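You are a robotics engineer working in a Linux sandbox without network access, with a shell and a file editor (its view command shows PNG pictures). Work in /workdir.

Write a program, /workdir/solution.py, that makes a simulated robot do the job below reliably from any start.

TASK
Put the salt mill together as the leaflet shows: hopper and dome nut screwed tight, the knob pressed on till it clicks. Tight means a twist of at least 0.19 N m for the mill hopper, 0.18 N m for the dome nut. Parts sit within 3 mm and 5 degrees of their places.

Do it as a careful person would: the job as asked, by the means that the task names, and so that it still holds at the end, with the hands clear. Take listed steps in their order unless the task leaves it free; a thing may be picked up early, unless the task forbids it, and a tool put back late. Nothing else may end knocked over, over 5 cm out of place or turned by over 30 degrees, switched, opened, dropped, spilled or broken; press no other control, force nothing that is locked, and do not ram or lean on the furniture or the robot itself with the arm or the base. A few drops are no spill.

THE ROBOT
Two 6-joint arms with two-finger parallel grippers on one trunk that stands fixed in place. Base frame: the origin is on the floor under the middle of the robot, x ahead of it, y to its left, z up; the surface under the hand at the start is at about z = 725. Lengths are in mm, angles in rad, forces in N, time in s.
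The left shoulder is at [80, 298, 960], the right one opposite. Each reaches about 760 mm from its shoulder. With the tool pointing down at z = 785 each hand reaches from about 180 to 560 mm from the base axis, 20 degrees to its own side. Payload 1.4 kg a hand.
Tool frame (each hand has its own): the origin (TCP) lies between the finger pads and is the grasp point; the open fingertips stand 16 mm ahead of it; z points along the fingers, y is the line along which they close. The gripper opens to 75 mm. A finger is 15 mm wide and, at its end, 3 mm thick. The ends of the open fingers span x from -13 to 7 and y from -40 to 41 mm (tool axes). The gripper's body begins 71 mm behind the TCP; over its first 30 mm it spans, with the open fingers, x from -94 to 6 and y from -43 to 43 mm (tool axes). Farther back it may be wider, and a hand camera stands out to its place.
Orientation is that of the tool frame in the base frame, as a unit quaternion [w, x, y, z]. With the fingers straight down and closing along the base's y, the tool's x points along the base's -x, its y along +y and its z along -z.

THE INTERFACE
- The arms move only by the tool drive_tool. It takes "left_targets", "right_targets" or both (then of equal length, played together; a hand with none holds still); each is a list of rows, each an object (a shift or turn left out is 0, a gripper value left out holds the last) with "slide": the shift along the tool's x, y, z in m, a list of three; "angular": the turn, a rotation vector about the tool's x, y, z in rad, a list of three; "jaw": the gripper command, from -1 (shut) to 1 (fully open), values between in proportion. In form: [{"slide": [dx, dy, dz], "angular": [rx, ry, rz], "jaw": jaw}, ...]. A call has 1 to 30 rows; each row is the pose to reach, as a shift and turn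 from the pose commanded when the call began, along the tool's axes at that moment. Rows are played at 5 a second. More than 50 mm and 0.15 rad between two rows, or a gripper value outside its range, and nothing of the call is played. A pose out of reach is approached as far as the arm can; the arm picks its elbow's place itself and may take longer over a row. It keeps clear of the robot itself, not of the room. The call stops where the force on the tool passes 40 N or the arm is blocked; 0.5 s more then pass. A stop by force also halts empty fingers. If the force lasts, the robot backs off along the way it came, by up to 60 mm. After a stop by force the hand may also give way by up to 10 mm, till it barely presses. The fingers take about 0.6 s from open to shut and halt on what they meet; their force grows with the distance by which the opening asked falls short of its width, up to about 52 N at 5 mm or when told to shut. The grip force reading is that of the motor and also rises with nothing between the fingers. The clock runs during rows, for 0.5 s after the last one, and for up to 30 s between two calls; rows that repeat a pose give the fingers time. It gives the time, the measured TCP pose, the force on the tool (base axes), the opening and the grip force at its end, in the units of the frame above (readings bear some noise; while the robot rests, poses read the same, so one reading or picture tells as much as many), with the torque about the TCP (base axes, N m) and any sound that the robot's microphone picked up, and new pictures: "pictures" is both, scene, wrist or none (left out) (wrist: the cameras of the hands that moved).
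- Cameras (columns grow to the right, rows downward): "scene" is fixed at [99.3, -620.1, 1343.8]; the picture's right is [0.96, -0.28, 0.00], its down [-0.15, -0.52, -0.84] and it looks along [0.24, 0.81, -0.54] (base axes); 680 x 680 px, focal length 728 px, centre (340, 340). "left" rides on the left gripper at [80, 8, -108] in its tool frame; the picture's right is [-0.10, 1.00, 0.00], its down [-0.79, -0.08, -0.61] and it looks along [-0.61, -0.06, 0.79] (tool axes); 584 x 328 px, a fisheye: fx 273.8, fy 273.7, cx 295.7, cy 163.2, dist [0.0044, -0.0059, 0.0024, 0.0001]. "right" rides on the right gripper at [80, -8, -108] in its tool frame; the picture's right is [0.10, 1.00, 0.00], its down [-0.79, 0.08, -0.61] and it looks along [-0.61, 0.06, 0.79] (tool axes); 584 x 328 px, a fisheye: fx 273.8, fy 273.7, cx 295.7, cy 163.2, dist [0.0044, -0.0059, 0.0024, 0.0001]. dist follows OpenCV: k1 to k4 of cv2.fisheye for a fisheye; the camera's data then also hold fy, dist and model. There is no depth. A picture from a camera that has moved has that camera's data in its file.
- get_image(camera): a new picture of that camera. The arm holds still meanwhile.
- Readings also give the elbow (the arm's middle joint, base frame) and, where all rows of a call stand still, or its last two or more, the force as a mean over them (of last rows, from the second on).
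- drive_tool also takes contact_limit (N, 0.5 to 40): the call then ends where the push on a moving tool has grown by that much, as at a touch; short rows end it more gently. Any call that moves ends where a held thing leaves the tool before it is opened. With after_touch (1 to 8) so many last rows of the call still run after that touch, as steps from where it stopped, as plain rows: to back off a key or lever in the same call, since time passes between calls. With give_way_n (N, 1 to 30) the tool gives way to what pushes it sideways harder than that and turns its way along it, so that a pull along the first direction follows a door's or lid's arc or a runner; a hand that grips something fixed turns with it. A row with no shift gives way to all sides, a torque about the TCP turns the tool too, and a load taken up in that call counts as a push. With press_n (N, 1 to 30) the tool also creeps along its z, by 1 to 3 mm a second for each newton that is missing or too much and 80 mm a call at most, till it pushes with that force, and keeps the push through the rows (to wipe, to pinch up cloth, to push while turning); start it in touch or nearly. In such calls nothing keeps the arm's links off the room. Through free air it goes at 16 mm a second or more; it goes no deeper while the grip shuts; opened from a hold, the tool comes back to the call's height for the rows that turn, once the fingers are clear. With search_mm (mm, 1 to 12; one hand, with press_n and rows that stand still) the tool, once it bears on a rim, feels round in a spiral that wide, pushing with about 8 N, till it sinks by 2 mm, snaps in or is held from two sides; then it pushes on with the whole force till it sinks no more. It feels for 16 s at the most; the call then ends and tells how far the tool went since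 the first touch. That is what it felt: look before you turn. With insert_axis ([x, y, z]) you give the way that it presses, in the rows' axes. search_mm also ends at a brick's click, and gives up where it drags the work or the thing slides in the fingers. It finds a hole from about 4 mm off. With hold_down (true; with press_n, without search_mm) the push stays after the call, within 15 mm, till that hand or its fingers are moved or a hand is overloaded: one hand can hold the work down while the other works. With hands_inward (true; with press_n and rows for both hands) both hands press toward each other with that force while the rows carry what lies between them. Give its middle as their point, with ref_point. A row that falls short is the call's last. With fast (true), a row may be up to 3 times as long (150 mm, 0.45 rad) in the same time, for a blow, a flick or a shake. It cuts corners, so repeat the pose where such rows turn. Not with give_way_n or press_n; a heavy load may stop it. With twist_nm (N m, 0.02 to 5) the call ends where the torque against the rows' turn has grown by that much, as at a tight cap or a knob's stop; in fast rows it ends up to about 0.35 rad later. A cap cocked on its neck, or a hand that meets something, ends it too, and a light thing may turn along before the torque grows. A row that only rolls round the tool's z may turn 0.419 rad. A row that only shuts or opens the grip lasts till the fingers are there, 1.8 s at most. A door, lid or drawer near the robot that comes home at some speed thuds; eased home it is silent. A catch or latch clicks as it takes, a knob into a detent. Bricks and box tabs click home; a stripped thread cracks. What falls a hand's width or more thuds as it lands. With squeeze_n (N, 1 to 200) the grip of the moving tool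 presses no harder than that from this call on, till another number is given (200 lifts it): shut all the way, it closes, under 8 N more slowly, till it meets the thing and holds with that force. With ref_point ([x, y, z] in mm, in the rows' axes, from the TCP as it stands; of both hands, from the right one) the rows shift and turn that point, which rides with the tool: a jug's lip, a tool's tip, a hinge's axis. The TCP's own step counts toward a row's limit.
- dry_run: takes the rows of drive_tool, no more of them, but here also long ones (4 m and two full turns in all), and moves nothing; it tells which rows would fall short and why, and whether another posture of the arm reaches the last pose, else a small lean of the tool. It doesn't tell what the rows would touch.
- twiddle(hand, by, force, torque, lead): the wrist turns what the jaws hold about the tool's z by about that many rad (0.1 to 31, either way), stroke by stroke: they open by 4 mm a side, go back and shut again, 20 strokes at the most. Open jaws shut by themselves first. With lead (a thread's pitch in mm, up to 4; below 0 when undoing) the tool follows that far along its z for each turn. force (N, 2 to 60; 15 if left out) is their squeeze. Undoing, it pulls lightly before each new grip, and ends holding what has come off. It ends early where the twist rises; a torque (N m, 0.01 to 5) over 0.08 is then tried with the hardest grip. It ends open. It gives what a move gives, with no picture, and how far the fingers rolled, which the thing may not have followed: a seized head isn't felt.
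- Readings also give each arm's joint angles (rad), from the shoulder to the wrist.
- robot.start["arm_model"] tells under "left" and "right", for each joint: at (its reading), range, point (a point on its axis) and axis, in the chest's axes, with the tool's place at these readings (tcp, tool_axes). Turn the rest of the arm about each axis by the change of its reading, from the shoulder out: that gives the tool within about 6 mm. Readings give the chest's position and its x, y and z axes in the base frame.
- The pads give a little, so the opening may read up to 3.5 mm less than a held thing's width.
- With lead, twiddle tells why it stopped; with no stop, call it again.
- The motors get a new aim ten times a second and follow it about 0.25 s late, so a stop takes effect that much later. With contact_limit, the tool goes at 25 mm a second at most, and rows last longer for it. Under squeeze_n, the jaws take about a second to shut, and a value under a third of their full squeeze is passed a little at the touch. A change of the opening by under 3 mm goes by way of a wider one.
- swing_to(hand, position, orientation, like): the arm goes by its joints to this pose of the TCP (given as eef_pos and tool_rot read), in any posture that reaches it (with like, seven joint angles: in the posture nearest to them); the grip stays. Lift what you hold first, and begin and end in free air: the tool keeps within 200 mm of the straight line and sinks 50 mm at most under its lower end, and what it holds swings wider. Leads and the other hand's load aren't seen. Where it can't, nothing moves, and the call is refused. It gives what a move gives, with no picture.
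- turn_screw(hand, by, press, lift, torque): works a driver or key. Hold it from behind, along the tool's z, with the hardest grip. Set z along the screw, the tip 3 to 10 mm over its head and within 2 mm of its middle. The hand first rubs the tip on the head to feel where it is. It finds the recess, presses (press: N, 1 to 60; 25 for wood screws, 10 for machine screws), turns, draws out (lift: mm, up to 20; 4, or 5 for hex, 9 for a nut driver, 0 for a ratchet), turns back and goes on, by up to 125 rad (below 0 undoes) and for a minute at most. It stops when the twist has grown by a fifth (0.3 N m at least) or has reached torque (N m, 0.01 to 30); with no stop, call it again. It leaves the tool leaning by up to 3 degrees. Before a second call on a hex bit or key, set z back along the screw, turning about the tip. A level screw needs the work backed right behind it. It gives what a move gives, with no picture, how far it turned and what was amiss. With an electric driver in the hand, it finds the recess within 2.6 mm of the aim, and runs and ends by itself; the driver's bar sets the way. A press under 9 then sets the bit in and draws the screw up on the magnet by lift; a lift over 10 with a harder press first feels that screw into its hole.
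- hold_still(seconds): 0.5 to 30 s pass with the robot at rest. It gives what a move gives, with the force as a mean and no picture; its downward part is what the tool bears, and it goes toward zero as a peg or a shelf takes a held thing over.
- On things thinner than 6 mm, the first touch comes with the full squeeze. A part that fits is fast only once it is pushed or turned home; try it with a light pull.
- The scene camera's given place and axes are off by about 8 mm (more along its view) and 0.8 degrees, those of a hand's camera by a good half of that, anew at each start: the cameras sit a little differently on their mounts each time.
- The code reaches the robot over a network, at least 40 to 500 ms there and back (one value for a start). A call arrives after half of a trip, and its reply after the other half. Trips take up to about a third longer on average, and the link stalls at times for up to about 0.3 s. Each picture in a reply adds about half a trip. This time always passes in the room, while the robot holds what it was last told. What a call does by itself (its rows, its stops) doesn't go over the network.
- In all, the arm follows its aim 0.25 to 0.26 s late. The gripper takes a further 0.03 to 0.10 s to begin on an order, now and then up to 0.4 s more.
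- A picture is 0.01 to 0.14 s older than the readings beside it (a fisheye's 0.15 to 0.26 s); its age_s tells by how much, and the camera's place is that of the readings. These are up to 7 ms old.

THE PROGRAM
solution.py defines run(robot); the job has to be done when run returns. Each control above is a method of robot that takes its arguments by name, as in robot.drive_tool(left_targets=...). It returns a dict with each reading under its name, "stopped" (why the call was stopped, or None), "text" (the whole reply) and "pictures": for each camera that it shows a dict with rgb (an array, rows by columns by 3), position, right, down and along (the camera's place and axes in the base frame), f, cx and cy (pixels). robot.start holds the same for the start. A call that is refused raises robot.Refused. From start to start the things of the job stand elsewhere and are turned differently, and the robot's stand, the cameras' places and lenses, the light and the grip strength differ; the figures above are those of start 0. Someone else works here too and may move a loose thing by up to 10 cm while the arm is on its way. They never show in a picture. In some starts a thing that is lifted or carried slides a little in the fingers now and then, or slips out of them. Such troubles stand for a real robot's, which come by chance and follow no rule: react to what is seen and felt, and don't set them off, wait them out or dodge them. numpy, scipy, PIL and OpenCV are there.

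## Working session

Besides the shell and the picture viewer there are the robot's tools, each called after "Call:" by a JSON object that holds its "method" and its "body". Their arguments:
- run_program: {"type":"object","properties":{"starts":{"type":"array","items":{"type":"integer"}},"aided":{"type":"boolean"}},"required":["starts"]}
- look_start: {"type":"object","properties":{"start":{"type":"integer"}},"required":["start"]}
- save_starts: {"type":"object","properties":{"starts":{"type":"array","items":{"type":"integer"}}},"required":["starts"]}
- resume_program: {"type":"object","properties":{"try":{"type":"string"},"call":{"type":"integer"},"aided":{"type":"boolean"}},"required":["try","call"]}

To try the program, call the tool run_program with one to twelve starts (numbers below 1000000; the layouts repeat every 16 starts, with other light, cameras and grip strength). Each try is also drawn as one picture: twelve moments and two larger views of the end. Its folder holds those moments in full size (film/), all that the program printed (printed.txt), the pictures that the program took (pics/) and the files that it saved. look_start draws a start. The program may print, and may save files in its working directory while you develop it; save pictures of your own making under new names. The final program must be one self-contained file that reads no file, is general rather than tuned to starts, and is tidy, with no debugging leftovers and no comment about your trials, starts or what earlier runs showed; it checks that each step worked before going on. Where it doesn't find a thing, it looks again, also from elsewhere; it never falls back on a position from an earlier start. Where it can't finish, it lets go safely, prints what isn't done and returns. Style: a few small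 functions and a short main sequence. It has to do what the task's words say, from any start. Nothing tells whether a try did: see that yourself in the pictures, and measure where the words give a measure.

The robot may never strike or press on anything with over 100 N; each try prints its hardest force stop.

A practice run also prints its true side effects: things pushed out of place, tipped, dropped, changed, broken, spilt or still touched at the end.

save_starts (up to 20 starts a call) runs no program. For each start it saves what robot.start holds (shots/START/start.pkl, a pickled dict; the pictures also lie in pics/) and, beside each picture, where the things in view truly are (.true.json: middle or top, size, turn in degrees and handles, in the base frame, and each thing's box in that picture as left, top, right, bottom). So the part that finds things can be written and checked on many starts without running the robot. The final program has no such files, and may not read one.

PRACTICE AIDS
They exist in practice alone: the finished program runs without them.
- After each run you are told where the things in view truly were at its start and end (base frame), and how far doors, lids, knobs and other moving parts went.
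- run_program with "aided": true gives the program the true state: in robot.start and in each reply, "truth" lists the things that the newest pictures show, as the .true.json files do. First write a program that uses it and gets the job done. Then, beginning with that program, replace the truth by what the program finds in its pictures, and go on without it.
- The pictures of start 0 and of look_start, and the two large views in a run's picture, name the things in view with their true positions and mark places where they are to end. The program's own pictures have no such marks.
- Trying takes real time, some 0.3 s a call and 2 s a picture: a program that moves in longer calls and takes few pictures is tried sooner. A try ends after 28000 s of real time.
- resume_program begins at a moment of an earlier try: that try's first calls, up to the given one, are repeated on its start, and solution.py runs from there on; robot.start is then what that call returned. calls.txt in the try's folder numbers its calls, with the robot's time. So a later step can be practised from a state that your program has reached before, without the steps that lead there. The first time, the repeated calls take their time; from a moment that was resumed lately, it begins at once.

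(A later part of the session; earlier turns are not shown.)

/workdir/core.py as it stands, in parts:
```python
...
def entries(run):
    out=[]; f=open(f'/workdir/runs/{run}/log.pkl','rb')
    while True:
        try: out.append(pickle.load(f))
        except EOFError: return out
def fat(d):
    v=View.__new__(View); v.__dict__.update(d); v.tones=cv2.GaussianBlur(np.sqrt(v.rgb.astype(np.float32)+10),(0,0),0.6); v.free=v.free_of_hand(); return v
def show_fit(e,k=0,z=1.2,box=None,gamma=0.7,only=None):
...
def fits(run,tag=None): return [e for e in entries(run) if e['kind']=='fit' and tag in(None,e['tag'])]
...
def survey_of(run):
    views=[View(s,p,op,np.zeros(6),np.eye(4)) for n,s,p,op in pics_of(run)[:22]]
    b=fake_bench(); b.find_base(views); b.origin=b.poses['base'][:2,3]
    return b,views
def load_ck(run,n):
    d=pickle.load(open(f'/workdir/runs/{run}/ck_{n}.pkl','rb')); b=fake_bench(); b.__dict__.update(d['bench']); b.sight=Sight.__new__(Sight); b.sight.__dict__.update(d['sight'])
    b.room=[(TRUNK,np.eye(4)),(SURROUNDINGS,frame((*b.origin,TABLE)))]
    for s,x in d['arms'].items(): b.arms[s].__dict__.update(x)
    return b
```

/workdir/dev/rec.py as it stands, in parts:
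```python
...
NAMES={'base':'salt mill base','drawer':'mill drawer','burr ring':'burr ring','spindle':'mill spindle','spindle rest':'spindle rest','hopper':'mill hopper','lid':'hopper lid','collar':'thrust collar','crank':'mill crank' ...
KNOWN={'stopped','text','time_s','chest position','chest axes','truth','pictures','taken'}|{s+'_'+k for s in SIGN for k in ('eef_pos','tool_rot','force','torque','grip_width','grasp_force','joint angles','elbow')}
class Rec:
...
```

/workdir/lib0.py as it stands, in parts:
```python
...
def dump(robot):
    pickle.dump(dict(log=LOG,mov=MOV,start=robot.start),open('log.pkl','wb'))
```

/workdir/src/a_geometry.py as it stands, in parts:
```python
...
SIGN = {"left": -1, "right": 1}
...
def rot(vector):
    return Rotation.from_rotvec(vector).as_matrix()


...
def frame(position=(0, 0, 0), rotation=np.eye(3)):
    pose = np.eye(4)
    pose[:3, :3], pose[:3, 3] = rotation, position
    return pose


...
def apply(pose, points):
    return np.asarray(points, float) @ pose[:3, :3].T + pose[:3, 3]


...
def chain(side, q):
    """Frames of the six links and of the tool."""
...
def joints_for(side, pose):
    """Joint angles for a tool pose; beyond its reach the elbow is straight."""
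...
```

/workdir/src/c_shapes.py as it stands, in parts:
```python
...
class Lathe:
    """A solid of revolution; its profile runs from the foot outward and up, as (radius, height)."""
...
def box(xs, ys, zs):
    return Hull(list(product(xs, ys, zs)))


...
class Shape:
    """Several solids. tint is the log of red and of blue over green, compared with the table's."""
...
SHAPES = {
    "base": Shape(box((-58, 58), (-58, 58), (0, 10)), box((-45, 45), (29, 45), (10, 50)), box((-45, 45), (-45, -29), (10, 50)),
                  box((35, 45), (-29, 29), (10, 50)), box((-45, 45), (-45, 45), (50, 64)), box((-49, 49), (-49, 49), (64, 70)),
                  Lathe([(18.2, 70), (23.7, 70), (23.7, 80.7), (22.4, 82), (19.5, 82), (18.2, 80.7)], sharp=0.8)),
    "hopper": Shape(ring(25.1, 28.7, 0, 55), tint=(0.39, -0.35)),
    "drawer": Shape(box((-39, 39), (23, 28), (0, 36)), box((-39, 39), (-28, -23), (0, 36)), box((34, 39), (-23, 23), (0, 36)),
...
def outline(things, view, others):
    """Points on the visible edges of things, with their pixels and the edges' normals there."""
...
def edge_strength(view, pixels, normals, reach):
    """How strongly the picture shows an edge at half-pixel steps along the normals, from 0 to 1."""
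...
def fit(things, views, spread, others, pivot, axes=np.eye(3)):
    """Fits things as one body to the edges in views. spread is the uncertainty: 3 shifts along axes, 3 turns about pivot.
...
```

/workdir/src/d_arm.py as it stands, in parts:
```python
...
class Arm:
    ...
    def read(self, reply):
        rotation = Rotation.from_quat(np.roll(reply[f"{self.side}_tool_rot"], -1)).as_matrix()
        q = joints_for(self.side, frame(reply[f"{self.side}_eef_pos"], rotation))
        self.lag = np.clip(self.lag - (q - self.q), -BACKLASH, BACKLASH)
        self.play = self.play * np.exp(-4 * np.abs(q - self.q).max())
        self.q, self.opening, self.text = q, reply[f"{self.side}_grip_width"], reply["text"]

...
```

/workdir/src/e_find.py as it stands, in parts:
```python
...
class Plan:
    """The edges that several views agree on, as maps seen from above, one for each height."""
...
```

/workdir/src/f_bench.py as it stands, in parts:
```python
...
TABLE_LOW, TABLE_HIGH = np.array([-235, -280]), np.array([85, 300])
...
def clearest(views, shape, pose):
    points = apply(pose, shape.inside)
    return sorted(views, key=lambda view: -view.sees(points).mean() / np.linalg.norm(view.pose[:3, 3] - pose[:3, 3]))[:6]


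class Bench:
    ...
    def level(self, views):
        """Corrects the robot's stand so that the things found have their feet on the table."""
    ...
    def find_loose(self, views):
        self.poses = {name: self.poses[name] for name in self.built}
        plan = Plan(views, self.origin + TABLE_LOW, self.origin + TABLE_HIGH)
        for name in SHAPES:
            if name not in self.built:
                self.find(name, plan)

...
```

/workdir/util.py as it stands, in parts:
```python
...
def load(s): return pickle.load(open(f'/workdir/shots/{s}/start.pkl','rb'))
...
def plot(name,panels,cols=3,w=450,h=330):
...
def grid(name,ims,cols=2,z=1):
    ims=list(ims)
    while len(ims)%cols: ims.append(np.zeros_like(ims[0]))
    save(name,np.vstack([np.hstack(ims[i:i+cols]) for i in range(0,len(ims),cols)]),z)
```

```bash
cd /workdir; cut -c1-190 runs/011_start3/trace.txt
```

```text
[51 141s] restored /workdir/runs/010_start3/ck_51.key 2.8000000000000114
[52 146s]    EXTRA left_mean force [2.21, 0.46, 0.49]
[52 146s]    EXTRA right_mean force [-0.12, 0.45, -3.27]
[53 152s]    EXTRA left_mean force [0.6, 0.97, 2.85]
[53 152s]    EXTRA right_mean force [0.44, 0.0, -2.82]
[54 152s]    measure drawer 1 q0.60 d [-0.7  0.4 -0. ] r [-0.  -0.  -0.1] at [384.6 122.4 725.1] -1 sup [34] true([377.0, 130.0] y-90.0 t0 z725.0)
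[57 158s]    EXTRA left_mean force [-2.35, 2.17, 2.13]
[57 158s]    EXTRA right_mean force [0.55, 0.33, -2.27]
[58 158s]    grip drawer 1 q0.53 d [2.2 0.7 0.3] r [ 0.  -0.3  0.3] at [386.3 122.3 724.3] -1 sup [11] true([378.0, 130.0] y-90.0 t0 z725.0)
[60 165s]    EXTRA left_mean force [0.31, 0.23, 2.37]
[60 165s]    EXTRA right_mean force [0.4, 0.17, -2.26]
[61 165s]    grip drawer 1 q0.64 d [0.4 0.  0.7] r [-0.1 -1.   0.1] at [376.5  -1.  776.9] -1 sup [13] true([371.0, 7.0] y-90.0 t1 z777.0)
[61 165s]    measure base 1 q0.38 d [-1.4 -0.7 -0.5] r [-0.  -0.  -0.6] at [492.5  -6.1 725.7] -2 sup [13] true([500.0, 5.0] y-90.0 t0 z725.0)
[67 176s]    rear ['drawer'] [-60.0, -0.3, 5.0]
[68 182s]    rear ['drawer'] [-57.7, 0.4, 0.3]
[70 186s]    EXTRA left_mean force [0.62, 0.31, -3.9]
[70 186s]    EXTRA right_mean force [1.05, 0.03, -1.05]
[71 186s]    grip drawer 1 q0.64 d [-0.  0. -0.] r [ 0. -0.  0.] at [377.3  -1.2 776.2] -2 sup [13] true([372.0, 7.0] y-91.0 t2 z775.0)
[71 186s]    measure base 1 q0.38 d [ 0.2  0.2 -0.1] r [-0.  -0.   0.7] at [492.7  -5.9 725.6] -1 sup [13] true([500.0, 5.0] y-90.0 t0 z725.0)
[77 196s]    rear ['drawer'] [-53.6, 3.5, 11.4]
[78 201s]    rear ['drawer'] [-26.6, -0.1, 15.3]
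[79 203s]    rear ['drawer'] [-9.7, 0.6, 12.3]
[81 206s]    EXTRA left_mean force [-0.35, -0.03, 0.11]
[81 206s]    EXTRA right_mean force [1.06, -0.2, -0.73]
[83 210s]    EXTRA left_mean force [0.18, -0.24, -2.92]
[83 210s]    EXTRA right_mean force [0.92, -0.1, -0.53]
[83 210s] CHECKPOINT ('insert_drawer',) call 83 real 110 cpu 5
[84 213s]    EXTRA left_mean force [0.22, -0.25, 2.36]
[84 213s]    EXTRA right_mean force [0.6, -0.27, -0.9]
[85 213s]    measure base 1 q0.46 d [ 4.2 -0.9 -0.7] r [-0.  -0.  -1.7] at [496.9  -6.8 724.9] -3 sup [19] true([500.0, 5.0] y-90.0 t0 z725.0)
[85 213s]    drawer drawer 1 q0.45 d [-7.9  0.1 -0.1] r [-0.  -0.   0.5] at [440.4  -4.2 734.9] -2 sup [19] true([437.0, 5.0] y-90.0 t4 z733.0)
[86 216s]    EXTRA left_mean force [0.48, -0.21, 2.29]
[86 216s]    EXTRA right_mean force [0.98, -0.43, -0.91]
[89 224s]    pushed ['drawer'] [7.7, 0.5, -3.0]
[91 228s]    EXTRA left_mean force [0.1, 0.98, -3.29]
[91 228s]    EXTRA right_mean force [0.73, 0.04, -0.5]
[92 228s]    measure base 1 q0.43 d [-1.3  0.2  0.1] r [ 0.  -0.   0.5] at [495.6  -6.6 725. ] -2 sup [34] true([500.0, 5.0] y-90.0 t0 z725.0)
[92 228s]    drawer drawer 1 q0.62 d [-1.   0.2  0.2] r [-0.   0.   0.1] at [488.6  -6.2 735.2] -2 sup [34] true([482.0, 6.0] y-90.0 t0 z737.0)
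[93 230s]    EXTRA left_mean force [-0.36, 0.98, -2.78]
[93 230s]    EXTRA right_mean force [0.85, -0.34, -0.45]
[93 230s] CHECKPOINT ('shut_drawer',) call 93 real 141 cpu 7
[94 236s]    EXTRA left_mean force [-9.78, 5.47, -1.1]
[94 236s]    EXTRA right_mean force [0.84, -0.28, -0.32]
[95 236s]    measure base 1 q0.48 d [-2.7  1.  -0.3] r [-0.  -0.   0.7] at [492.9  -5.6 724.7] -2 sup [120] true([500.0, 5.0] y-90.0 t0 z725.0)
[98 242s]    EXTRA left_mean force [-4.57, 2.1, 2.09]
[98 242s]    EXTRA right_mean force [0.92, -0.36, -0.19]
[99 242s]    grip base 1 q0.54 d [1.8 0.2 0. ] r [-0.5 -1.1 -0. ] at [494.6  -6.2 725. ] -2 sup [88] true([500.0, 5.0] y-90.0 t0 z725.0)
[103 249s]    lifted ['base'] [0.8, -0.6, 3.0]
[104 252s]    slid ['base'] [17.4, -4.2, 3.4] 0.041
[107 257s]    EXTRA left_mean force [-2.51, 1.53, 0.13]
[107 257s]    EXTRA right_mean force [0.8, -0.19, -0.09]
[109 259s]    measure base 2 q0.44 d [-0.3  0.5 -0.2] r [-0.  -0.   1.3] at [466.5  13.2 724.8] 2 sup [141] true([473.0, 23.0] y-87.0 t0 z725.0)
[110 262s]    EXTRA left_mean force [0.27, -0.39, -2.65]
[110 262s]    EXTRA right_mean force [0.94, -0.19, -0.17]
[110 262s] CHECKPOINT ('draw_near',) call 110 real 206 cpu 10
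[111 268s]    EXTRA left_mean force [-6.53, 1.25, 1.29]
[111 268s]    EXTRA right_mean force [1.03, -0.6, -0.38]
[112 268s]    measure burr ring 1 q0.08 d [-4.4 -1.4 -1.1] r [-0.  0. -0.] at [513.3 151.5 723.5] -0 sup [28] true([470.0, 164.0] y-85.0 t0 z725.0)
[113 275s]    EXTRA left_mean force [-5.31, 0.95, -0.76]
[113 275s]    EXTRA right_mean force [1.27, -0.43, 0.22]
[115 278s]    EXTRA left_mean force [-4.45, 4.21, -0.37]
[115 278s]    EXTRA right_mean force [0.71, 0.25, -0.49]
[117 282s]    EXTRA left_mean force [5.51, -4.49, 0.71]
[117 282s]    EXTRA right_mean force [0.71, -0.1, 0.03]
[119 287s]    EXTRA left_mean force [-2.48, 4.56, -0.46]
[119 287s]    EXTRA right_mean force [0.59, -0.29, -0.08]
[121 292s]    EXTRA left_mean force [-6.3, 0.11, -1.63]
[121 292s]    EXTRA right_mean force [0.86, -0.05, -0.35]
[123 296s]    EXTRA left_mean force [5.3, -1.35, 0.54]
[123 296s]    EXTRA right_mean force [0.58, -0.23, -0.31]
[125 303s]    EXTRA left_mean force [3.46, 0.07, 2.24]
[125 303s]    EXTRA right_mean force [0.67, -0.25, 0.04]
[126 307s]    EXTRA left_mean force [3.47, 0.23, 1.83]
[126 307s]    EXTRA right_mean force [-5.06, -2.76, -0.86]
[128 310s]    EXTRA left_mean force [3.35, -0.02, 1.98]
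[128 310s]    EXTRA right_mean force [-4.53, -4.6, -0.82]
[130 314s]    EXTRA left_mean force [3.0, 0.38, 1.88]
[130 314s]    EXTRA right_mean force [5.56, 4.47, 0.57]
[132 319s]    EXTRA left_mean force [2.62, 0.27, 1.77]
[132 319s]    EXTRA right_mean force [-3.38, -5.5, -0.47]
[134 323s]    EXTRA left_mean force [2.75, 0.74, 1.34]
[134 323s]    EXTRA right_mean force [-6.51, 0.02, -1.49]
[136 328s]    EXTRA left_mean force [2.51, 0.48, 1.13]
[136 328s]    EXTRA right_mean force [6.05, 1.02, 0.83]
[137 328s]    TROUBLE the burr ring had been moved
[138 343s]    EXTRA left_mean force [1.67, 0.85, 1.02]
[138 343s]    EXTRA right_mean force [0.03, 0.5, -2.84]
[139 349s]    EXTRA left_mean force [0.09, -0.05, 2.21]
[139 349s]    EXTRA right_mean force [0.36, 0.71, -2.22]
[140 349s]    measure burr ring 1 q0.69 d [ 1.1 -1.  -0.7] r [0. 0. 0.] at [467.5 153.  724. ] 0 sup [18] true([470.0, 164.0] y-85.0 t0 z725.0)
[146 358s]    EXTRA left_mean force [1.47, 0.33, -0.85]
[146 358s]    EXTRA right_mean force [0.66, 0.42, -2.42]
[147 358s]    grip burr ring 1 q0.58 d [ 1.1 -0.2  1.7] r [0.5 0.2 0. ] at [468.1 153.6 724.5] 0 sup [9] true([471.0, 165.0] y-85.0 t0 z725.0)
[149 366s]    EXTRA left_mean force [-0.2, 0.06, 2.17]
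[149 366s]    EXTRA right_mean force [0.52, 0.32, -1.71]
[150 374s]    EXTRA left_mean force [-0.44, -0.02, 1.62]
[150 374s]    EXTRA right_mean force [-5.88, -2.46, -0.03]
[154 376s]    measure base 2 q0.41 d [0.1 0.2 0.4] r [-0.  -0.  -0.4] at [466.6  13.4 725.2] 2 sup [118, 1] true([473.0, 23.0] y-87.0 t0 z725.0)
[154 376s]    grip burr ring 1 q0.49 d [-1.3  1.   0.9] r [0.7 1.  0. ] at [464.8  13.7 809.2] 17 sup [118, 1] true([472.0, 24.0] y-68.0 t1 z809.0)
[154 376s]    align ['burr ring'] [1.9, 0.0, 0.3] [-0.009, -0.018, 0.006]
[166 392s]    measure base 2 q0.42 d [ 0.2 -0.1  0.4] r [-0.  -0.  -0.1] at [466.8  13.4 725.6] 2 sup [117, 0] true([473.0, 23.0] y-87.0 t0 z725.0)
[166 392s]    grip burr ring 1 q0.52 d [ 0.1 -0.3 -0. ] r [ 0.1 -0.1 -0. ] at [465.8  15.3 807.3] 17 sup [117, 0] true([472.0, 25.0] y-68.0 t1 z807.0)
[166 392s]    align ['burr ring'] [1.0, -2.0, 2.7] [-0.008, -0.002, -0.004]
[178 409s]    measure base 2 q0.40 d [ 0.2  0.2 -0.6] r [-0.  -0.   0.1] at [466.9  13.5 725. ] 2 sup [121, 1] true([473.0, 23.0] y-87.0 t0 z725.0)
[178 409s]    grip burr ring 1 q0.49 d [-0.1  0.4  0.2] r [-0.2 -0.2  0. ] at [467.8  12.1 811.3] 17 sup [121, 1] true([475.0, 22.0] y-68.0 t2 z810.0)
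[178 409s]    align ['burr ring'] [-0.7, 1.6, -1.8] [0.007, 0.009, 0.002]
[188 422s]    measure base 2 q0.43 d [-0.2 -0.1 -0.3] r [-0.  -0.   0.2] at [466.7  13.4 724.7] 2 sup [122, 2] true([473.0, 23.0] y-87.0 t0 z725.0)
[188 422s]    grip burr ring 1 q0.52 d [ 0.2 -0.1 -0.3] r [ 0.1  0.2 -0. ] at [467.1  13.2 809.4] 17 sup [122, 2] true([474.0, 23.0] y-68.0 t1 z809.0)
[188 422s]    align ['burr ring'] [-0.3, 0.7, -0.5] [-0.003, -0.005, -0.001]
[190 428s]    sunk ['burr ring'] 8.6 0 [-1.0, 0.6]
[191 430s]    sunk ['burr ring'] 8.4 0 [0.2, -0.3]
[192 435s]    sunk ['burr ring'] 8.5 1.5 [0.6, 0.3]
[193 440s]    sunk ['burr ring'] 8.4 3.0 [-0.1, -1.1]
[194 444s]    sunk ['burr ring'] 8.4 4.5 [-0.3, -1.3]
[194 444s]    short ['burr ring'] 6.6
[196 447s]    EXTRA left_mean force [0.32, 0.14, 0.19]
[196 447s]    EXTRA right_mean force [-2.26, -0.97, 0.19]
[197 449s]    EXTRA left_mean force [0.15, 0.04, -0.14]
[197 449s]    EXTRA right_mean force [-2.03, -0.59, 0.53]
[200 450s]    measure burr ring 1 q0.54 d [-0.4  0.2 -3.8] r [ 0.9  2.2 -0. ] at [466.3  13.6 797.5] 17 sup [117, 1] true([474.0, 23.0] y-68.0 t0 z797.0)
[201 454s]    EXTRA left_mean force [-0.34, 0.52, -3.14]
[201 454s]    EXTRA right_mean force [-1.89, -0.65, 0.2]
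[201 454s] CHECKPOINT ('stack', 'burr ring') call 201 real 565 cpu 37
[202 461s]    EXTRA left_mean force [0.17, 0.61, -2.64]
[202 461s]    EXTRA right_mean force [-4.87, 1.23, -3.83]
[203 464s]    EXTRA left_mean force [4.76, -2.51, 0.17]
[203 464s]    EXTRA right_mean force [-4.1, 1.4, -3.39]
[205 468s]    EXTRA left_mean force [-4.31, 4.56, -0.65]
[205 468s]    EXTRA right_mean force [-3.84, 1.52, -3.16]
[207 471s]    EXTRA left_mean force [4.97, -4.06, 0.31]
[207 471s]    EXTRA right_mean force [-3.76, 1.21, -2.88]
[209 476s]    EXTRA left_mean force [-2.98, 5.06, -0.67]
[209 476s]    EXTRA right_mean force [-3.47, 1.01, -2.6]
[211 480s]    EXTRA left_mean force [-6.13, -0.38, -1.62]
[211 480s]    EXTRA right_mean force [-3.19, 1.09, -2.41]
[213 485s]    EXTRA left_mean force [5.77, -0.89, 0.43]
[213 485s]    EXTRA right_mean force [-2.82, 0.65, -2.11]
[215 491s]    EXTRA left_mean force [4.57, 0.91, 2.43]
[215 491s]    EXTRA right_mean force [-2.53, 0.9, -1.86]
[216 495s]    EXTRA left_mean force [3.94, 0.19, 2.12]
[216 495s]    EXTRA right_mean force [-4.84, -3.15, -0.68]
[218 498s]    EXTRA left_mean force [3.82, 0.54, 2.01]
[218 498s]    EXTRA right_mean force [-4.78, -5.13, -0.73]
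[220 502s]    EXTRA left_mean force [3.52, 0.69, 1.99]
[220 502s]    EXTRA right_mean force [5.82, 4.63, 0.8]
[222 507s]    EXTRA left_mean force [3.5, 0.74, 1.63]
[222 507s]    EXTRA right_mean force [-2.89, -5.24, -0.59]
[224 511s]    EXTRA left_mean force [3.04, 0.56, 1.63]
[224 511s]    EXTRA right_mean force [-6.11, 0.06, -1.51]
[226 516s]    EXTRA left_mean force [3.2, 0.61, 1.54]
[226 516s]    EXTRA right_mean force [5.44, 0.75, 0.23]
[228 529s]    EXTRA left_mean force [2.66, 0.49, 0.67]
[228 529s]    EXTRA right_mean force [-0.06, 0.58, -3.25]
[229 534s]    EXTRA left_mean force [0.28, 0.63, 2.6]
[229 534s]    EXTRA right_mean force [-0.36, 0.41, -2.83]
[230 534s]    measure spindle 1 q0.47 d [ 1.3  0.  -0.9] r [-0. -0.  0.] at [441.2 214.1 731.1] 9 sup [63] true([442.0, 223.0] y-79.0 t0 z731.0)
[236 544s]    EXTRA left_mean force [4.2, -0.03, -0.36]
[236 544s]    EXTRA right_mean force [-0.26, 0.1, -2.4]
[237 544s]    grip spindle 1 q0.53 d [ 1.2 -0.5  1.6] r [-0.6 -0.   0. ] at [441.8 213.4 731.7] 9 sup [50] true([442.0, 224.0] y-79.0 t0 z731.0)
[239 552s]    EXTRA left_mean force [2.71, -1.91, 0.6]
[239 552s]    EXTRA right_mean force [-0.31, 0.39, -1.97]
[240 560s]    EXTRA left_mean force [2.64, -1.93, 0.55]
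[240 560s]    EXTRA right_mean force [-5.9, -2.56, -0.03]
[244 563s]    measure base 3 q0.47 d [ 0.2 -0.   0.1] r [-0.  -0.  -0.3] at [466.9  13.4 724.8] 2 sup [137, 4] true([473.0, 23.0] y-87.0 t0 z725.0)
[244 563s]    grip spindle 1 q0.38 d [-0.6  0.5  0.4] r [-0.1 -0.1  0. ] at [460.4  16.9 807.7] -13 sup [137, 4] true([467.0, 27.0] y-102.0 t1 z807.0)
[244 563s]    align ['spindle'] [6.6, -2.7, 0.4] [-0.007, -0.014, 0.003]
[249 570s]    measure base 3 q0.46 d [ 0.1  0.3 -0.3] r [-0. -0. -0.] at [467.1  13.6 724.5] 2 sup [153, 1] true([473.0, 23.0] y-87.0 t0 z725.0)
[249 570s]    grip spindle 1 q0.44 d [ 0.8 -0.5  0.7] r [-0.9 -1.3 -0. ] at [467.5  13.7 807.8] -13 sup [153, 1] true([472.0, 25.0] y-102.0 t1 z806.0)
[249 570s]    align ['spindle'] [-0.3, 0.3, -0.3] [0.017, 0.032, -0.001]
[255 578s]    measure base 3 q0.41 d [-0.2 -0.2  0.4] r [-0.  -0.   0.1] at [466.9  13.5 724.9] 2 sup [139, 3] true([473.0, 23.0] y-87.0 t0 z725.0)
[255 578s]    grip spindle 1 q0.39 d [0.4 0.4 2. ] r [-0.5 -1.4  0. ] at [467.6  14.3 809.9] -13 sup [139, 3] true([474.0, 24.0] y-102.0 t2 z806.0)
[255 578s]    align ['spindle'] [-0.6, -0.6, -1.7] [0.007, 0.025, 0.001]
[259 584s]    measure base 3 q0.42 d [ 0.1  0.2 -0.2] r [-0.  -0.   0.1] at [467.   13.7 724.7] 2 sup [136, 2] true([473.0, 23.0] y-87.0 t0 z725.0)
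[259 584s]    grip spindle 1 q0.37 d [-0.1  0.4 -0.1] r [-0.1 -0.4  0. ] at [466.4  14.2 808.9] -13 sup [136, 2] true([474.0, 23.0] y-102.0 t3 z805.0)
[259 584s]    align ['spindle'] [0.7, 0.1, -1.0] [-0.002, 0.004, -0.002]
[264 594s]    sunk ['spindle'] 8.2 0 [0.4, 0.1]
[265 597s]    sunk ['spindle'] 17.3 0 [1.4, -0.7]
[266 599s]    sunk ['spindle'] 17.9 0 [1.5, -0.6]
[267 604s]    sunk ['spindle'] 17.8 1.5 [1.7, -0.4]
[268 608s]    sunk ['spindle'] 17.8 3.0 [0.9, -1.3]
[269 613s]    sunk ['spindle'] 17.8 4.5 [0.8, -1.6]
[269 613s]    short ['spindle'] 6.2
[271 616s]    EXTRA left_mean force [0.41, -0.09, 0.05]
[271 616s]    EXTRA right_mean force [-2.56, -1.11, 0.8]
[272 618s]    EXTRA left_mean force [0.38, -0.27, -0.1]
[272 618s]    EXTRA right_mean force [-2.92, -1.04, 0.4]
[275 619s]    measure spindle 1 q0.33 d [ 1.1 -0.2  0.4] r [ 0.6  0.2 -0. ] at [468.1  13.5 791.4] -13 sup [138, 1] true([474.0, 24.0] y-102.0 t0 z787.0)
[276 622s]    EXTRA left_mean force [0.42, 0.14, -2.93]
[276 622s]    EXTRA right_mean force [-2.62, -0.72, 0.13]
[276 622s] CHECKPOINT ('stack', 'spindle') call 276 real 894 cpu 62
[277 628s]    EXTRA left_mean force [0.61, -0.73, -2.77]
[277 628s]    EXTRA right_mean force [-2.49, -0.52, 0.4]
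[278 633s]    EXTRA left_mean force [0.86, -1.05, -2.49]
[278 633s]    EXTRA right_mean force [0.03, 0.41, 1.43]
[279 633s]    measure hopper 1 q0.63 d [-0.9 -1.2 -0.8] r [ 0. -0.  0.] at [350.1 206.2 723.7] -0 sup [40] true([354.0, 215.0] y5.0 t0 z725.0)
[287 645s]    EXTRA left_mean force [0.9, -0.77, -1.72]
[287 645s]    EXTRA right_mean force [3.16, 5.14, -0.23]
[288 645s]    grip hopper 1 q0.74 d [0.5 1.9 0.6] r [ 0.6 -0.3 -0. ] at [350.6 207.3 723.5] -0 sup [29] true([354.0, 214.0] y5.0 t1 z725.0)
[290 654s]    EXTRA left_mean force [0.59, -0.63, -1.26]
[290 654s]    EXTRA right_mean force [7.09, 5.14, 0.64]
[291 659s]    EXTRA left_mean force [-5.54, 3.17, -0.82]
[291 659s]    EXTRA right_mean force [4.81, 3.47, -0.51]
[295 664s]    measure base 4 q0.37 d [-1.  -0.3  1.5] r [ 0.  -0.   0.2] at [466.   13.4 726.2] 2 sup [93, 121] true([473.0, 23.0] y-87.0 t0 z725.0)
[295 664s]    grip hopper 1 q0.53 d [0.3 0.1 0.4] r [ 0.5 -0.8  0. ] at [462.7   8.4 806.4] -29 sup [93, 121] true([470.0, 18.0] y-23.0 t1 z807.0)
[295 664s]    align ['hopper'] [3.2, 5.0, 5.8] [0.004, -0.003, -0.002]
[303 674s]    measure base 4 q0.33 d [-0.4  0.1  0.1] r [-0. -0. -0.] at [465.6  13.4 726.3] 2 sup [87, 123] true([473.0, 23.0] y-87.0 t0 z725.0)
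[303 674s]    grip hopper 1 q0.55 d [-0. -0. -0.] r [-0.1  0.1 -0. ] at [466.1  13.5 812. ] -28 sup [87, 123] true([473.0, 24.0] y-23.0 t1 z812.0)
[303 674s]    align ['hopper'] [-0.7, 0.3, 0.5] [0.011, 0.002, -0.003]
[315 690s]    measure base 4 q0.38 d [ 0.1 -0.2  0.4] r [-0.  -0.   0.5] at [465.7  13.2 726.7] 2 sup [91, 134] true([473.0, 23.0] y-87.0 t0 z725.0)
[315 690s]    grip hopper 1 q0.53 d [-0.1 -0.1  0. ] r [-0.  0.  0.] at [465.2  14.9 811.6] -29 sup [91, 134] true([472.0, 25.0] y-23.0 t1 z812.0)
[315 690s]    align ['hopper'] [-0.0, -1.7, 1.4] [0.009, -0.003, 0.001]
[327 706s]    measure base 4 q0.42 d [ 0.  -0.   0.1] r [-0.  -0.   0.1] at [465.7  13.2 726.8] 2 sup [89, 135] true([473.0, 23.0] y-87.0 t0 z725.0)
[327 706s]    grip hopper 1 q0.56 d [ 0.2  0.1 -0.1] r [ 0.  -0.1 -0. ] at [465.2  13.1 813.6] -29 sup [89, 135] true([472.0, 23.0] y-23.0 t1 z814.0)
[327 706s]    align ['hopper'] [0.4, 0.5, -0.5] [-0.001, -0.003, -0.001]
[338 724s]    sunk ['hopper'] 7.1 0 [-4.1, -2.5]
[338 724s]    short ['hopper'] 0.9
[340 727s]    EXTRA left_mean force [-1.77, 1.1, 0.08]
[340 727s]    EXTRA right_mean force [2.37, 1.71, 2.14]
[341 728s]    EXTRA left_mean force [-2.01, 1.0, 0.22]
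[341 728s]    EXTRA right_mean force [2.43, 1.76, 1.86]
[344 730s]    measure hopper 1 q0.37 d [-2.3 -1.  -1.6] r [ 0.9 -4.  -0. ] at [463.5  12.2 804.1] -29 sup [112, 132] true([468.0, 21.0] y-24.0 t6 z800.0)
[345 733s]    EXTRA left_mean force [-1.56, 1.09, 0.35]
[345 733s]    EXTRA right_mean force [-0.3, -0.52, -3.75]
[345 733s] CHECKPOINT ('stack', 'hopper') call 345 real 1121 cpu 74
[345 733s] END real 1121 cpu 74
```

```bash
cd /workdir; python3 - <<'E'
def sub(p,a,b):
    s=open(p).read(); assert a in s,(p,a); open(p,'w').write(s.replace(a,b))
sub('/workdir/dev/rec.py',"'joint angles','elbow')","'joint angles','elbow','mean force')")
E
cat >> core.py <<'E'
def qof(r,side): return joints_for(side,frame(r[side+'_eef_pos'],Rotation.from_quat(np.roll(r[side+'_tool_rot'],-1)).as_matrix()))
def joint_log(run,aim0=None):
    "per call: n, side, aims (rows), q before, q after"
    aim=dict(aim0 or {}); q={}; out=[]
    for e in entries(run):
        if e['kind']!='call' or 'left_eef_pos' not in e['reply']: continue
        r=e['reply']; new={s:qof(r,s) for s in SIGN}
        if e['name']=='swing_to':
            s=e['kw']['hand']; aim[s]=joints_for(s,frame(e['kw']['position'],Rotation.from_quat(np.roll(e['kw']['orientation'],-1)).as_matrix()))
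        for s in SIGN:
            if e['name']=='drive_tool' and s+'_targets' in e['kw'] and s in aim:
                P=chain(s,aim[s])[6]; A=[joints_for(s,P@frame(np.array(w['slide'])*1000,rot(w['angular']))) for w in e['kw'][s+'_targets']]
                out.append(dict(n=e['n'],side=s,aim0=aim[s],aims=np.array(A),q0=q.get(s),q=new[s],t=r['time_s'],e=e)); aim[s]=A[-1]
        q=new
    return out
E
python3 -c "
from core import *
b=load_ck('010_start3',51); L=joint_log('011_start3',{s:a.aim for s,a in b.arms.items()})
np.set_printoptions(precision=0)
for c in L:
    if 151<=c['n']<=177 or 328<=c['n']<=338:
        s=c['side']; tip=lambda q:apply(chain(s,q)[6],(0,0,16))
        print(c['n'],s[0],len(c['aims']),'daim',1e3*(c['aims'][-1]-c['aim0']),'dq',1e3*(c['q']-c['q0']),'lead',1e3*(c['aims'][-1]-c['q']),'dtip %.1f %.1f %.1f'%tuple(tip(c['q'])-tip(c['q0'])))
"
```

```text
151 l 2 daim [-11.  10.  20. -29. -27.   0.] dq [ -8.  12.  24. -28.  -9.  -0.] lead [ -5.  16.   7. -15. -10.   9.] dtip -0.4 3.2 -11.4
152 l 3 daim [  1.  -0.  12. -19.   0. -28.] dq [  0.   1.   9. -25.  -3. -11.] lead [-4. 16. 10. -9. -8. -9.] dtip 2.8 -1.9 -1.8
155 l 2 daim [ 0.  0.  0. -7. 23. 23.] dq [-1.  1. -1. -2.  3.  3.] lead [ -3.  14.  11. -14.  13.  11.] dtip 0.9 0.4 -0.3
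156 l 2 daim [ 0. -0.  0. -4.  5.  4.] dq [-1.  0.  0. -1.  5.  5.] lead [ -3.  14.  10. -17.  12.  11.] dtip 0.7 0.8 -0.2
157 l 2 daim [-0.  0. -0. -4.  0. -0.] dq [-0.  0.  1. -1.  0.  2.] lead [ -3.  14.  10. -20.  12.   9.] dtip 0.0 0.0 -0.2
158 l 2 daim [  0.  -0.   0.  -4.   0. -20.] dq [ 0.  1. -3. -9.  1. -2.] lead [ -3.  13.  12. -15.  10.  -9.] dtip 2.5 -1.5 0.7
159 l 2 daim [  0.   0.   0.  33. -21.  -2.] dq [-1. -0.  1. 10. -5. -2.] lead [ -2.  13.  11.   7.  -6. -10.] dtip -2.7 1.4 -0.8
160 l 2 daim [ -0.   0.  -0. -21.  -7.  -1.] dq [ 1. -0.  1. -2. -3. -5.] lead [ -3.  13.  10. -12.  -9.  -6.] dtip -0.3 -0.5 -0.1
161 l 2 daim [-0. -0. -0. -4. -1. 19.] dq [ 0. -1.  2. -2. -2.  1.] lead [ -3.  14.   8. -14.  -9.  12.] dtip -0.4 -0.4 0.0
162 l 2 daim [  0. -47.  29. -29.  20.   4.] dq [  1.  -0.  18. -26.   4.   6.] lead [ -4. -32.  19. -17.   7.  10.] dtip 0.4 -0.5 -4.0
163 l 2 daim [  8. -17.   8.  -3.   4.   0.] dq [  3. -13.   8.  -6.   5.   2.] lead [  1. -36.  19. -15.   6.   8.] dtip 0.4 -1.0 4.5
164 l 2 daim [  0.  -4.   0.  27. -16. -19.] dq [ 0. -2.  3.  5. -0. -2.] lead [  1. -38.  16.   8.  -9.  -9.] dtip -1.8 1.0 -0.3
167 l 2 daim [  0.  -2. -32.  -0.  -7.  -2.] dq [-0. -7. -5.  2. -3.  2.] lead [  1. -34. -11.   6. -13. -14.] dtip 1.5 -1.6 4.7
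168 l 2 daim [ -0.  54.  -0. -17.  -7.  -3.] dq [ 0.  5. -6. -1. -8. -2.] lead [  0.  14.  -4. -10. -12. -14.] dtip 0.6 -2.2 -0.6
169 l 2 daim [ 0. -0. 21. -0.  0. -3.] dq [-1. -2. 16. -7. -5. -2.] lead [  1.  17.   1.  -3.  -7. -15.] dtip -2.8 1.4 -3.1
170 l 2 daim [ -0.   1. -21.  19.  20.  -2.] dq [-0.  1. -9. 12.  6. -5.] lead [  1.  17. -11.   4.   7. -11.] dtip 0.4 1.4 1.4
171 l 2 daim [  0.  -0.   0. -19.   7.  24.] dq [ 0.  2. -4.  4.  4.  1.] lead [  1.  15.  -7. -19.  10.  12.] dtip 0.5 0.4 0.1
172 l 2 daim [ 0.  0. -0. -4.  2.  4.] dq [ -0.  -1.   2. -13.   3.   5.] lead [  1.  16.  -9. -10.   9.  11.] dtip 2.6 -1.3 0.5
173 l 2 daim [ -0.  -0.   0.  26. -18.  -0.] dq [-0.  2. -4.  5. -3.  3.] lead [ 2. 14. -5. 10. -7.  8.] dtip -0.6 -0.2 -0.1
174 l 2 daim [  0.  -0.   0.   5.  -3. -20.] dq [ 0.  0. -1. 15. -2. -5.] lead [ 1. 14. -5.  1. -7. -6.] dtip -3.2 1.8 -0.7
175 l 2 daim [  0.  -0.  -0. -20.   0.  -0.] dq [-0. -0.  0. -3. -1. -0.] lead [  1.  14.  -5. -16.  -6.  -6.] dtip 0.4 -0.4 0.1
176 l 2 daim [ 0.  0.  0. -8.  0.  0.] dq [  1.   0.   1. -15.   1.   0.] lead [ 0. 14. -6. -8. -8. -7.] dtip 2.9 -2.3 0.5
328 r 2 daim [ 0. -0.  0. -2.  0.  0.] dq [-0. -1.  2. -4. -1.  0.] lead [  2.  15. -15. -16.  -9.  -9.] dtip 0.2 0.3 0.1
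329 r 2 daim [-0.  0. -0. -2.  0.  0.] dq [ 1.  2. -8. -1.  3. -0.] lead [  1.  13.  -7. -18. -11.  -9.] dtip 1.6 1.4 1.3
330 r 2 daim [ 0.  0.  0. 35. -0. -0.] dq [-2.  2. -3. 10. -7. -4.] lead [ 3. 11. -4.  7. -4. -5.] dtip -1.5 -1.0 -0.8
331 r 2 daim [ 0. -0.  0. -0. 17. 19.] dq [ 1.  1. -3.  2.  5.  2.] lead [ 2. 10. -2.  4.  9. 12.] dtip 0.1 -0.2 -0.1
332 r 2 daim [-0.  0. -0.  0.  5.  4.] dq [-0.  1. -2.  3. -1. -0.] lead [ 2.  8.  1.  1. 15. 16.] dtip -0.1 -0.1 -0.1
333 r 2 daim [ 0. -0.  0. -0.  5.  4.] dq [ 1. -1.  1.  0.  8.  5.] lead [ 1.  9. -0.  1. 12. 15.] dtip 0.4 -0.9 -0.0
334 r 2 daim [  0.  -0.   0. -13. -22.  -0.] dq [ 0. -2.  5. -5. -4.  8.] lead [ 1. 11. -5. -7. -6.  8.] dtip -0.6 1.0 -0.3
335 r 2 daim [  0.   0.  -0.  -6.  -4. -24.] dq [ 1.  0. -0.  0.  1. -4.] lead [  0.  10.  -5. -14. -11. -13.] dtip -0.1 -0.0 -0.2
336 r 2 daim [-0.  0.  0. -3. -2. -6.] dq [ 0. -0.  1. -1. -1. -4.] lead [  0.  11.  -6. -16. -13. -15.] dtip -0.2 0.0 -0.2
337 r 2 daim [ 0. -0.  0. -4. -2. -3.] dq [ -1.   0.  -0.  -2.  -6. -10.] lead [  1.  10.  -6. -19.  -8.  -8.] dtip 0.1 0.6 0.1
338 r 6 daim [  0.  14.  49. -33.  25.  28.] dq [  1.   3.  22. -12.   8.  15.] lead [ -0.  22.  21. -39.   9.   4.] dtip -2.9 -2.4 -7.7
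```

```bash
cd /workdir; cat > t.py <<'E'
from core import *
b=load_ck('010_start3',51); L=joint_log('011_start3',{s:a.aim for s,a in b.arms.items()})
panels=[]
for side in SIGN:
  for j in range(1,5):
    S=[[],[],[]]
    for c in L:
        if c['side']!=side or c['q0'] is None or 60<c['n']<110 or c['n'] in(190,191,192,193,194,265,266,267,268,269,338): continue
        A=np.vstack([c['aim0'],c['aims']])[:,j]; dq=(c['q']-c['q0'])[j]; lead=A[-1]-c['q'][j]
        if len(A)<=4: S[0].append((np.clip(dq,-.03,.03),lead))
        else:
            d=np.diff(A); d=d[np.abs(d)>1e-4]
            if len(d)>2: S[1].append((np.clip(d[-2:].sum(),-.03,.03),lead))
    panels.append(('%s j%d'%(side,j+1),[(1e3*np.array(s)[:,0],1e3*np.array(s)[:,1],0) for s in S[:2]]+[(np.array([-30,30]),np.array([0,0]))]))
plot('a',panels,4,350,330)
E
python3 t.py
```

```text
(no output)
```

View /workdir/v/a.png

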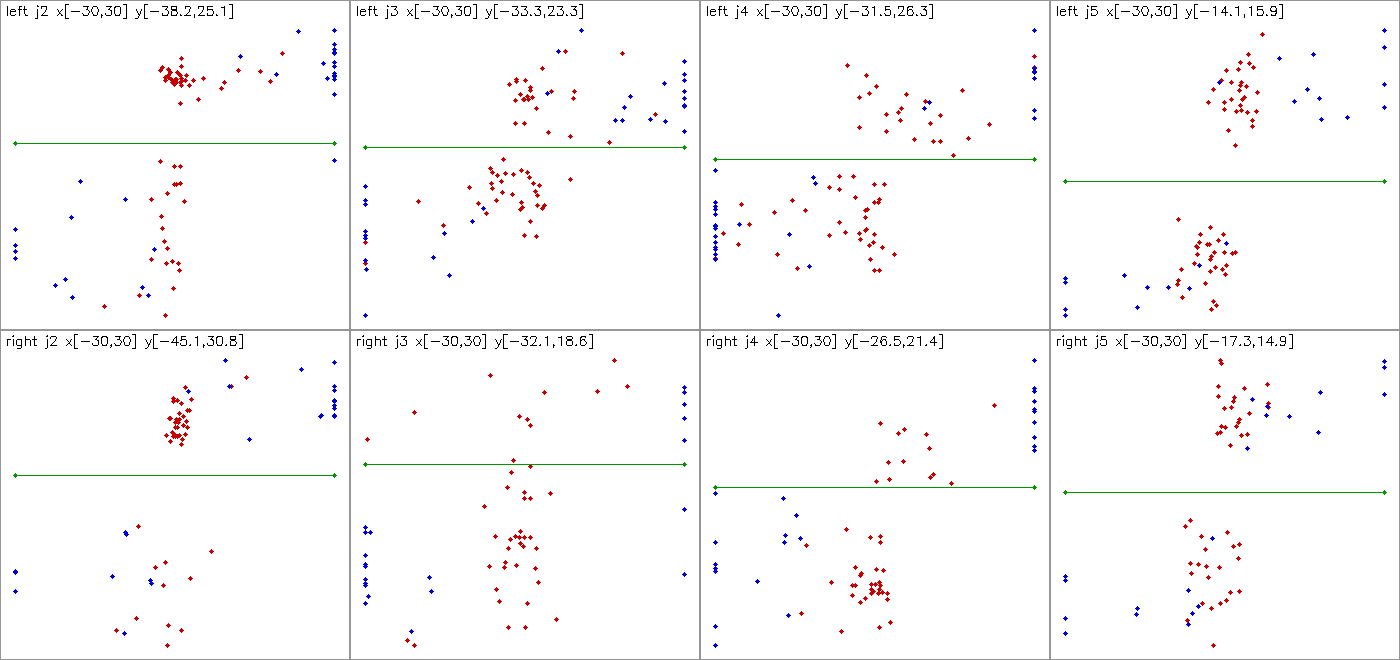

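```bash
cd /workdir; python3 -c "
from core import *
F={(e['n'],e['tag']):e for e in fits('011_start3')}
grid('a',[show_fit(F[n,'measure'],k,480,'auto') for n,k in ((95,0),(109,0),(154,0),(154,1),(85,0),(244,1))],3)
"
```

```text
(no output)
```

View /workdir/v/a.png

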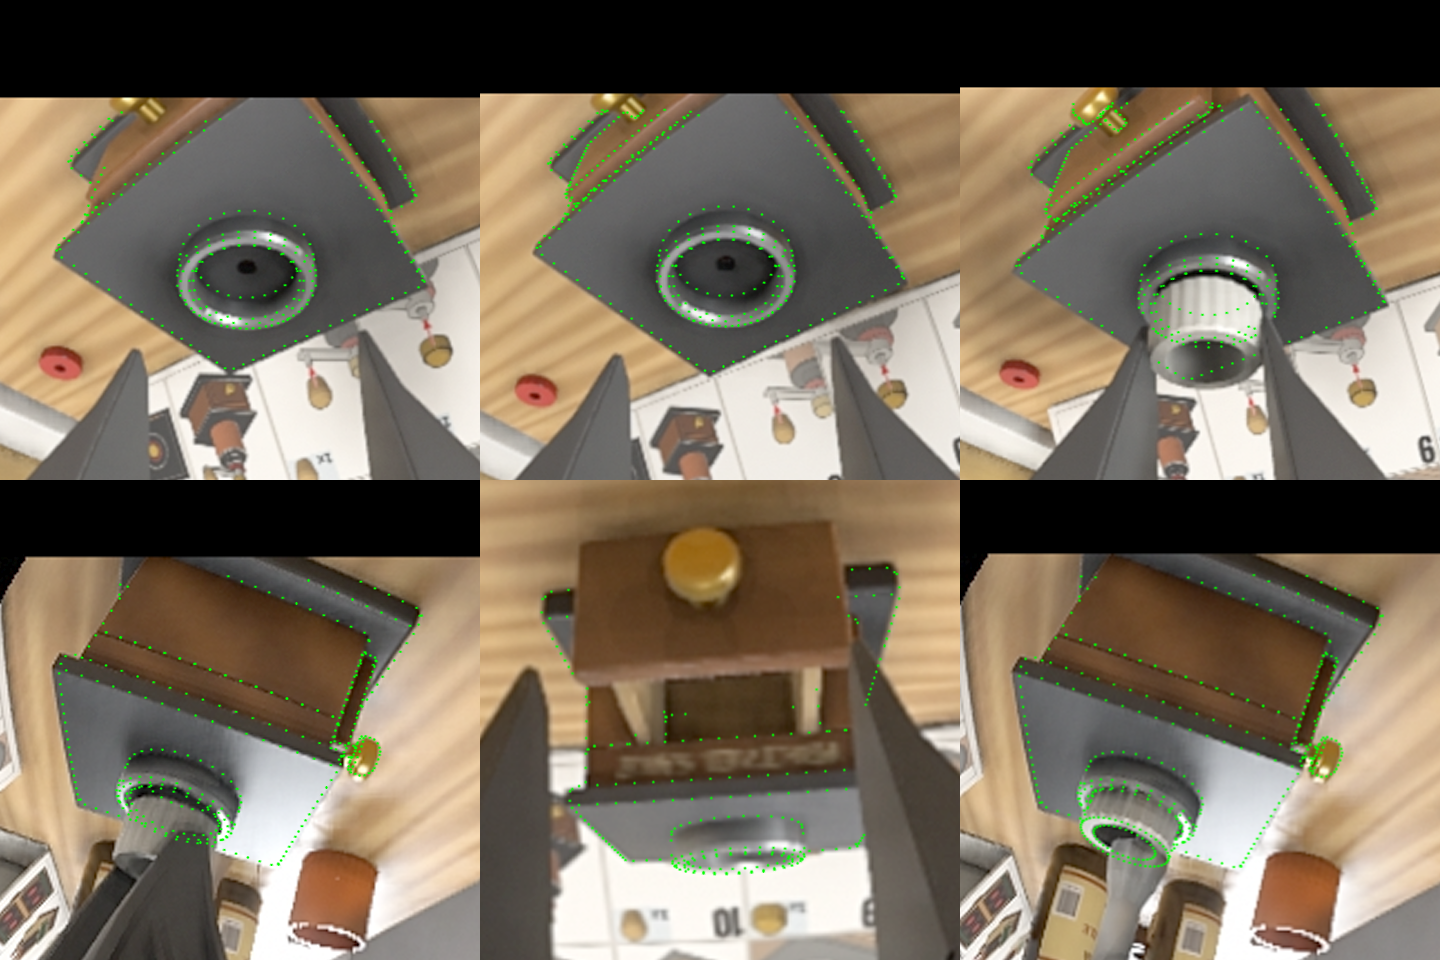

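```bash
cd /workdir; cat >> core.py <<'E'
def edge_score(shape,sets,reach=2):
    "mean edge strength at the outline, slightly smoothed along the normal"
    tot=n=0
    for pose,views,others in sets:
        for v in views:
            P,px,nr=outline([(shape,pose)],v,others)
            if len(P):
                s=edge_strength(v,px,nr,reach); m=s.shape[1]//2
                tot+=(s[:,m]*0.5+(s[:,m-1]+s[:,m+1])*0.25-0.5*(s[:,0]+s[:,-1])).sum(); n+=len(P)
    return tot/max(n,1)
def tune(make,par,sets,spread,rounds=2,steps=(-2,-1.3,-.8,-.4,0,.4,.8,1.3,2),only=None):
    for r in range(rounds):
        sh=make(**par); qs=[]
        for s in sets:
            m,q=fit([(sh,s[0])],s[1],spread,s[2],s[0][:3,3]); s[0]=m@s[0]; qs.append(q)
        print('round',r,'q',np.round(qs,2),'z',np.round([s[0][2,3] for s in sets],1))
        for k in only or par:
            sc=np.array([edge_score(make(**{**par,k:par[k]+d}),sets) for d in steps]); i=sc.argmax(); d=steps[i]
            if 0<i<len(steps)-1:
                c=np.polyfit(steps[i-1:i+2],sc[i-1:i+2],2); d=-c[1]/2/c[0]
            par[k]=round(par[k]+d,2); print(' %s=%.1f(%.0f)'%(k,par[k],1e3*(sc.max()-np.median(sc))),end='')
        print(); steps=tuple(x*0.6 for x in steps)
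    return par
E
cat > t.py <<'E'
from core import *
S=[]
for r in ('010_start1','010_start2','010_start3'):
    b,views=survey_of(r); plan=Plan(views,b.origin+TABLE_LOW,b.origin+TABLE_HIGH)
    b.find_loose(views); b.level(views); print(r,list(b.poses))
    S.append((b.poses,[{k:x for k,x in v.__dict__.items() if k not in('tones','words','spots','free')} for v in views]))
pickle.dump(S,open('/tmp/S.pkl','wb'))
E
time python3 t.py
cat > t.py <<'E'
from core import *
S=pickle.load(open('/tmp/S.pkl','rb'))
def make(pw,ph,bw,bay,top,c0,c1,cw,ri,ro,nt,back):
    return Shape(box((-pw, pw), (-pw, pw), (0, ph)), box((-bw, bw), (bay, bw), (ph, top)), box((-bw, bw), (-bw, -bay), (ph, top)),
                  box((back, bw), (-bay, bay), (ph, top)), box((-bw, bw), (-bw, bw), (top, c0)), box((-cw, cw), (-cw, cw), (c0, c1)),
                  Lathe([(ri, c1), (ro, c1), (ro, nt-1.3), (ro-1.3, nt), (ri+1.3, nt), (ri, nt-1.3)], sharp=0.8))
sets=[[P['base'],clearest([fat(v) for v in V],SHAPES['base'],P['base']),[(SHAPES[n],p) for n,p in P.items() if n!='base']] for P,V in S]
par=dict(pw=58,ph=11,bw=45,bay=29,top=51,c0=65,c1=71,cw=49,ri=18.2,ro=23.7,nt=82,back=35)
tune(make,par,sets,np.r_[1,1,1,0,0,0.01],3,only=[k for k in par if k!='back'])
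E
time python3 t.py
```

```text
010_start1 ['base', 'hopper', 'drawer', 'lid', 'burr ring', 'collar', 'crank', 'spindle rest', 'spindle', 'dome nut', 'knob']
010_start2 ['base', 'hopper', 'drawer', 'lid', 'burr ring', 'collar', 'crank', 'spindle rest', 'spindle', 'dome nut', 'knob']
010_start3 ['base', 'hopper', 'drawer', 'lid', 'burr ring', 'collar', 'crank', 'spindle rest', 'spindle', 'dome nut', 'knob']
round 0 q [0.55 0.52 0.56] z [725.  724.9 725.2]
 pw=57.2(17) ph=11.1(1) bw=44.6(17) bay=29.3(3) top=50.7(4) c0=64.3(3) c1=70.8(15) cw=49.5(15) ri=18.4(4) ro=23.9(10) nt=81.7(10)
round 1 q [0.62 0.61 0.66] z [725.1 725.1 725.2]
 pw=57.1(5) ph=10.9(1) bw=44.5(9) bay=29.4(1) top=50.7(2) c0=65.0(1) c1=70.8(6) cw=49.6(6) ri=18.0(4) ro=23.9(5) nt=81.5(6)
round 2 q [0.64 0.62 0.68] z [725.  725.  725.2]
 pw=57.0(2) ph=10.9(0) bw=44.4(3) bay=29.4(0) top=50.7(1) c0=65.3(0) c1=71.0(3) cw=49.6(3) ri=17.6(1) ro=24.0(2) nt=81.4(2)
real	1m42.492s
user	2m29.697s
sys	0m7.536s

real	7m4.036s
user	7m6.845s
sys	0m1.920s
```

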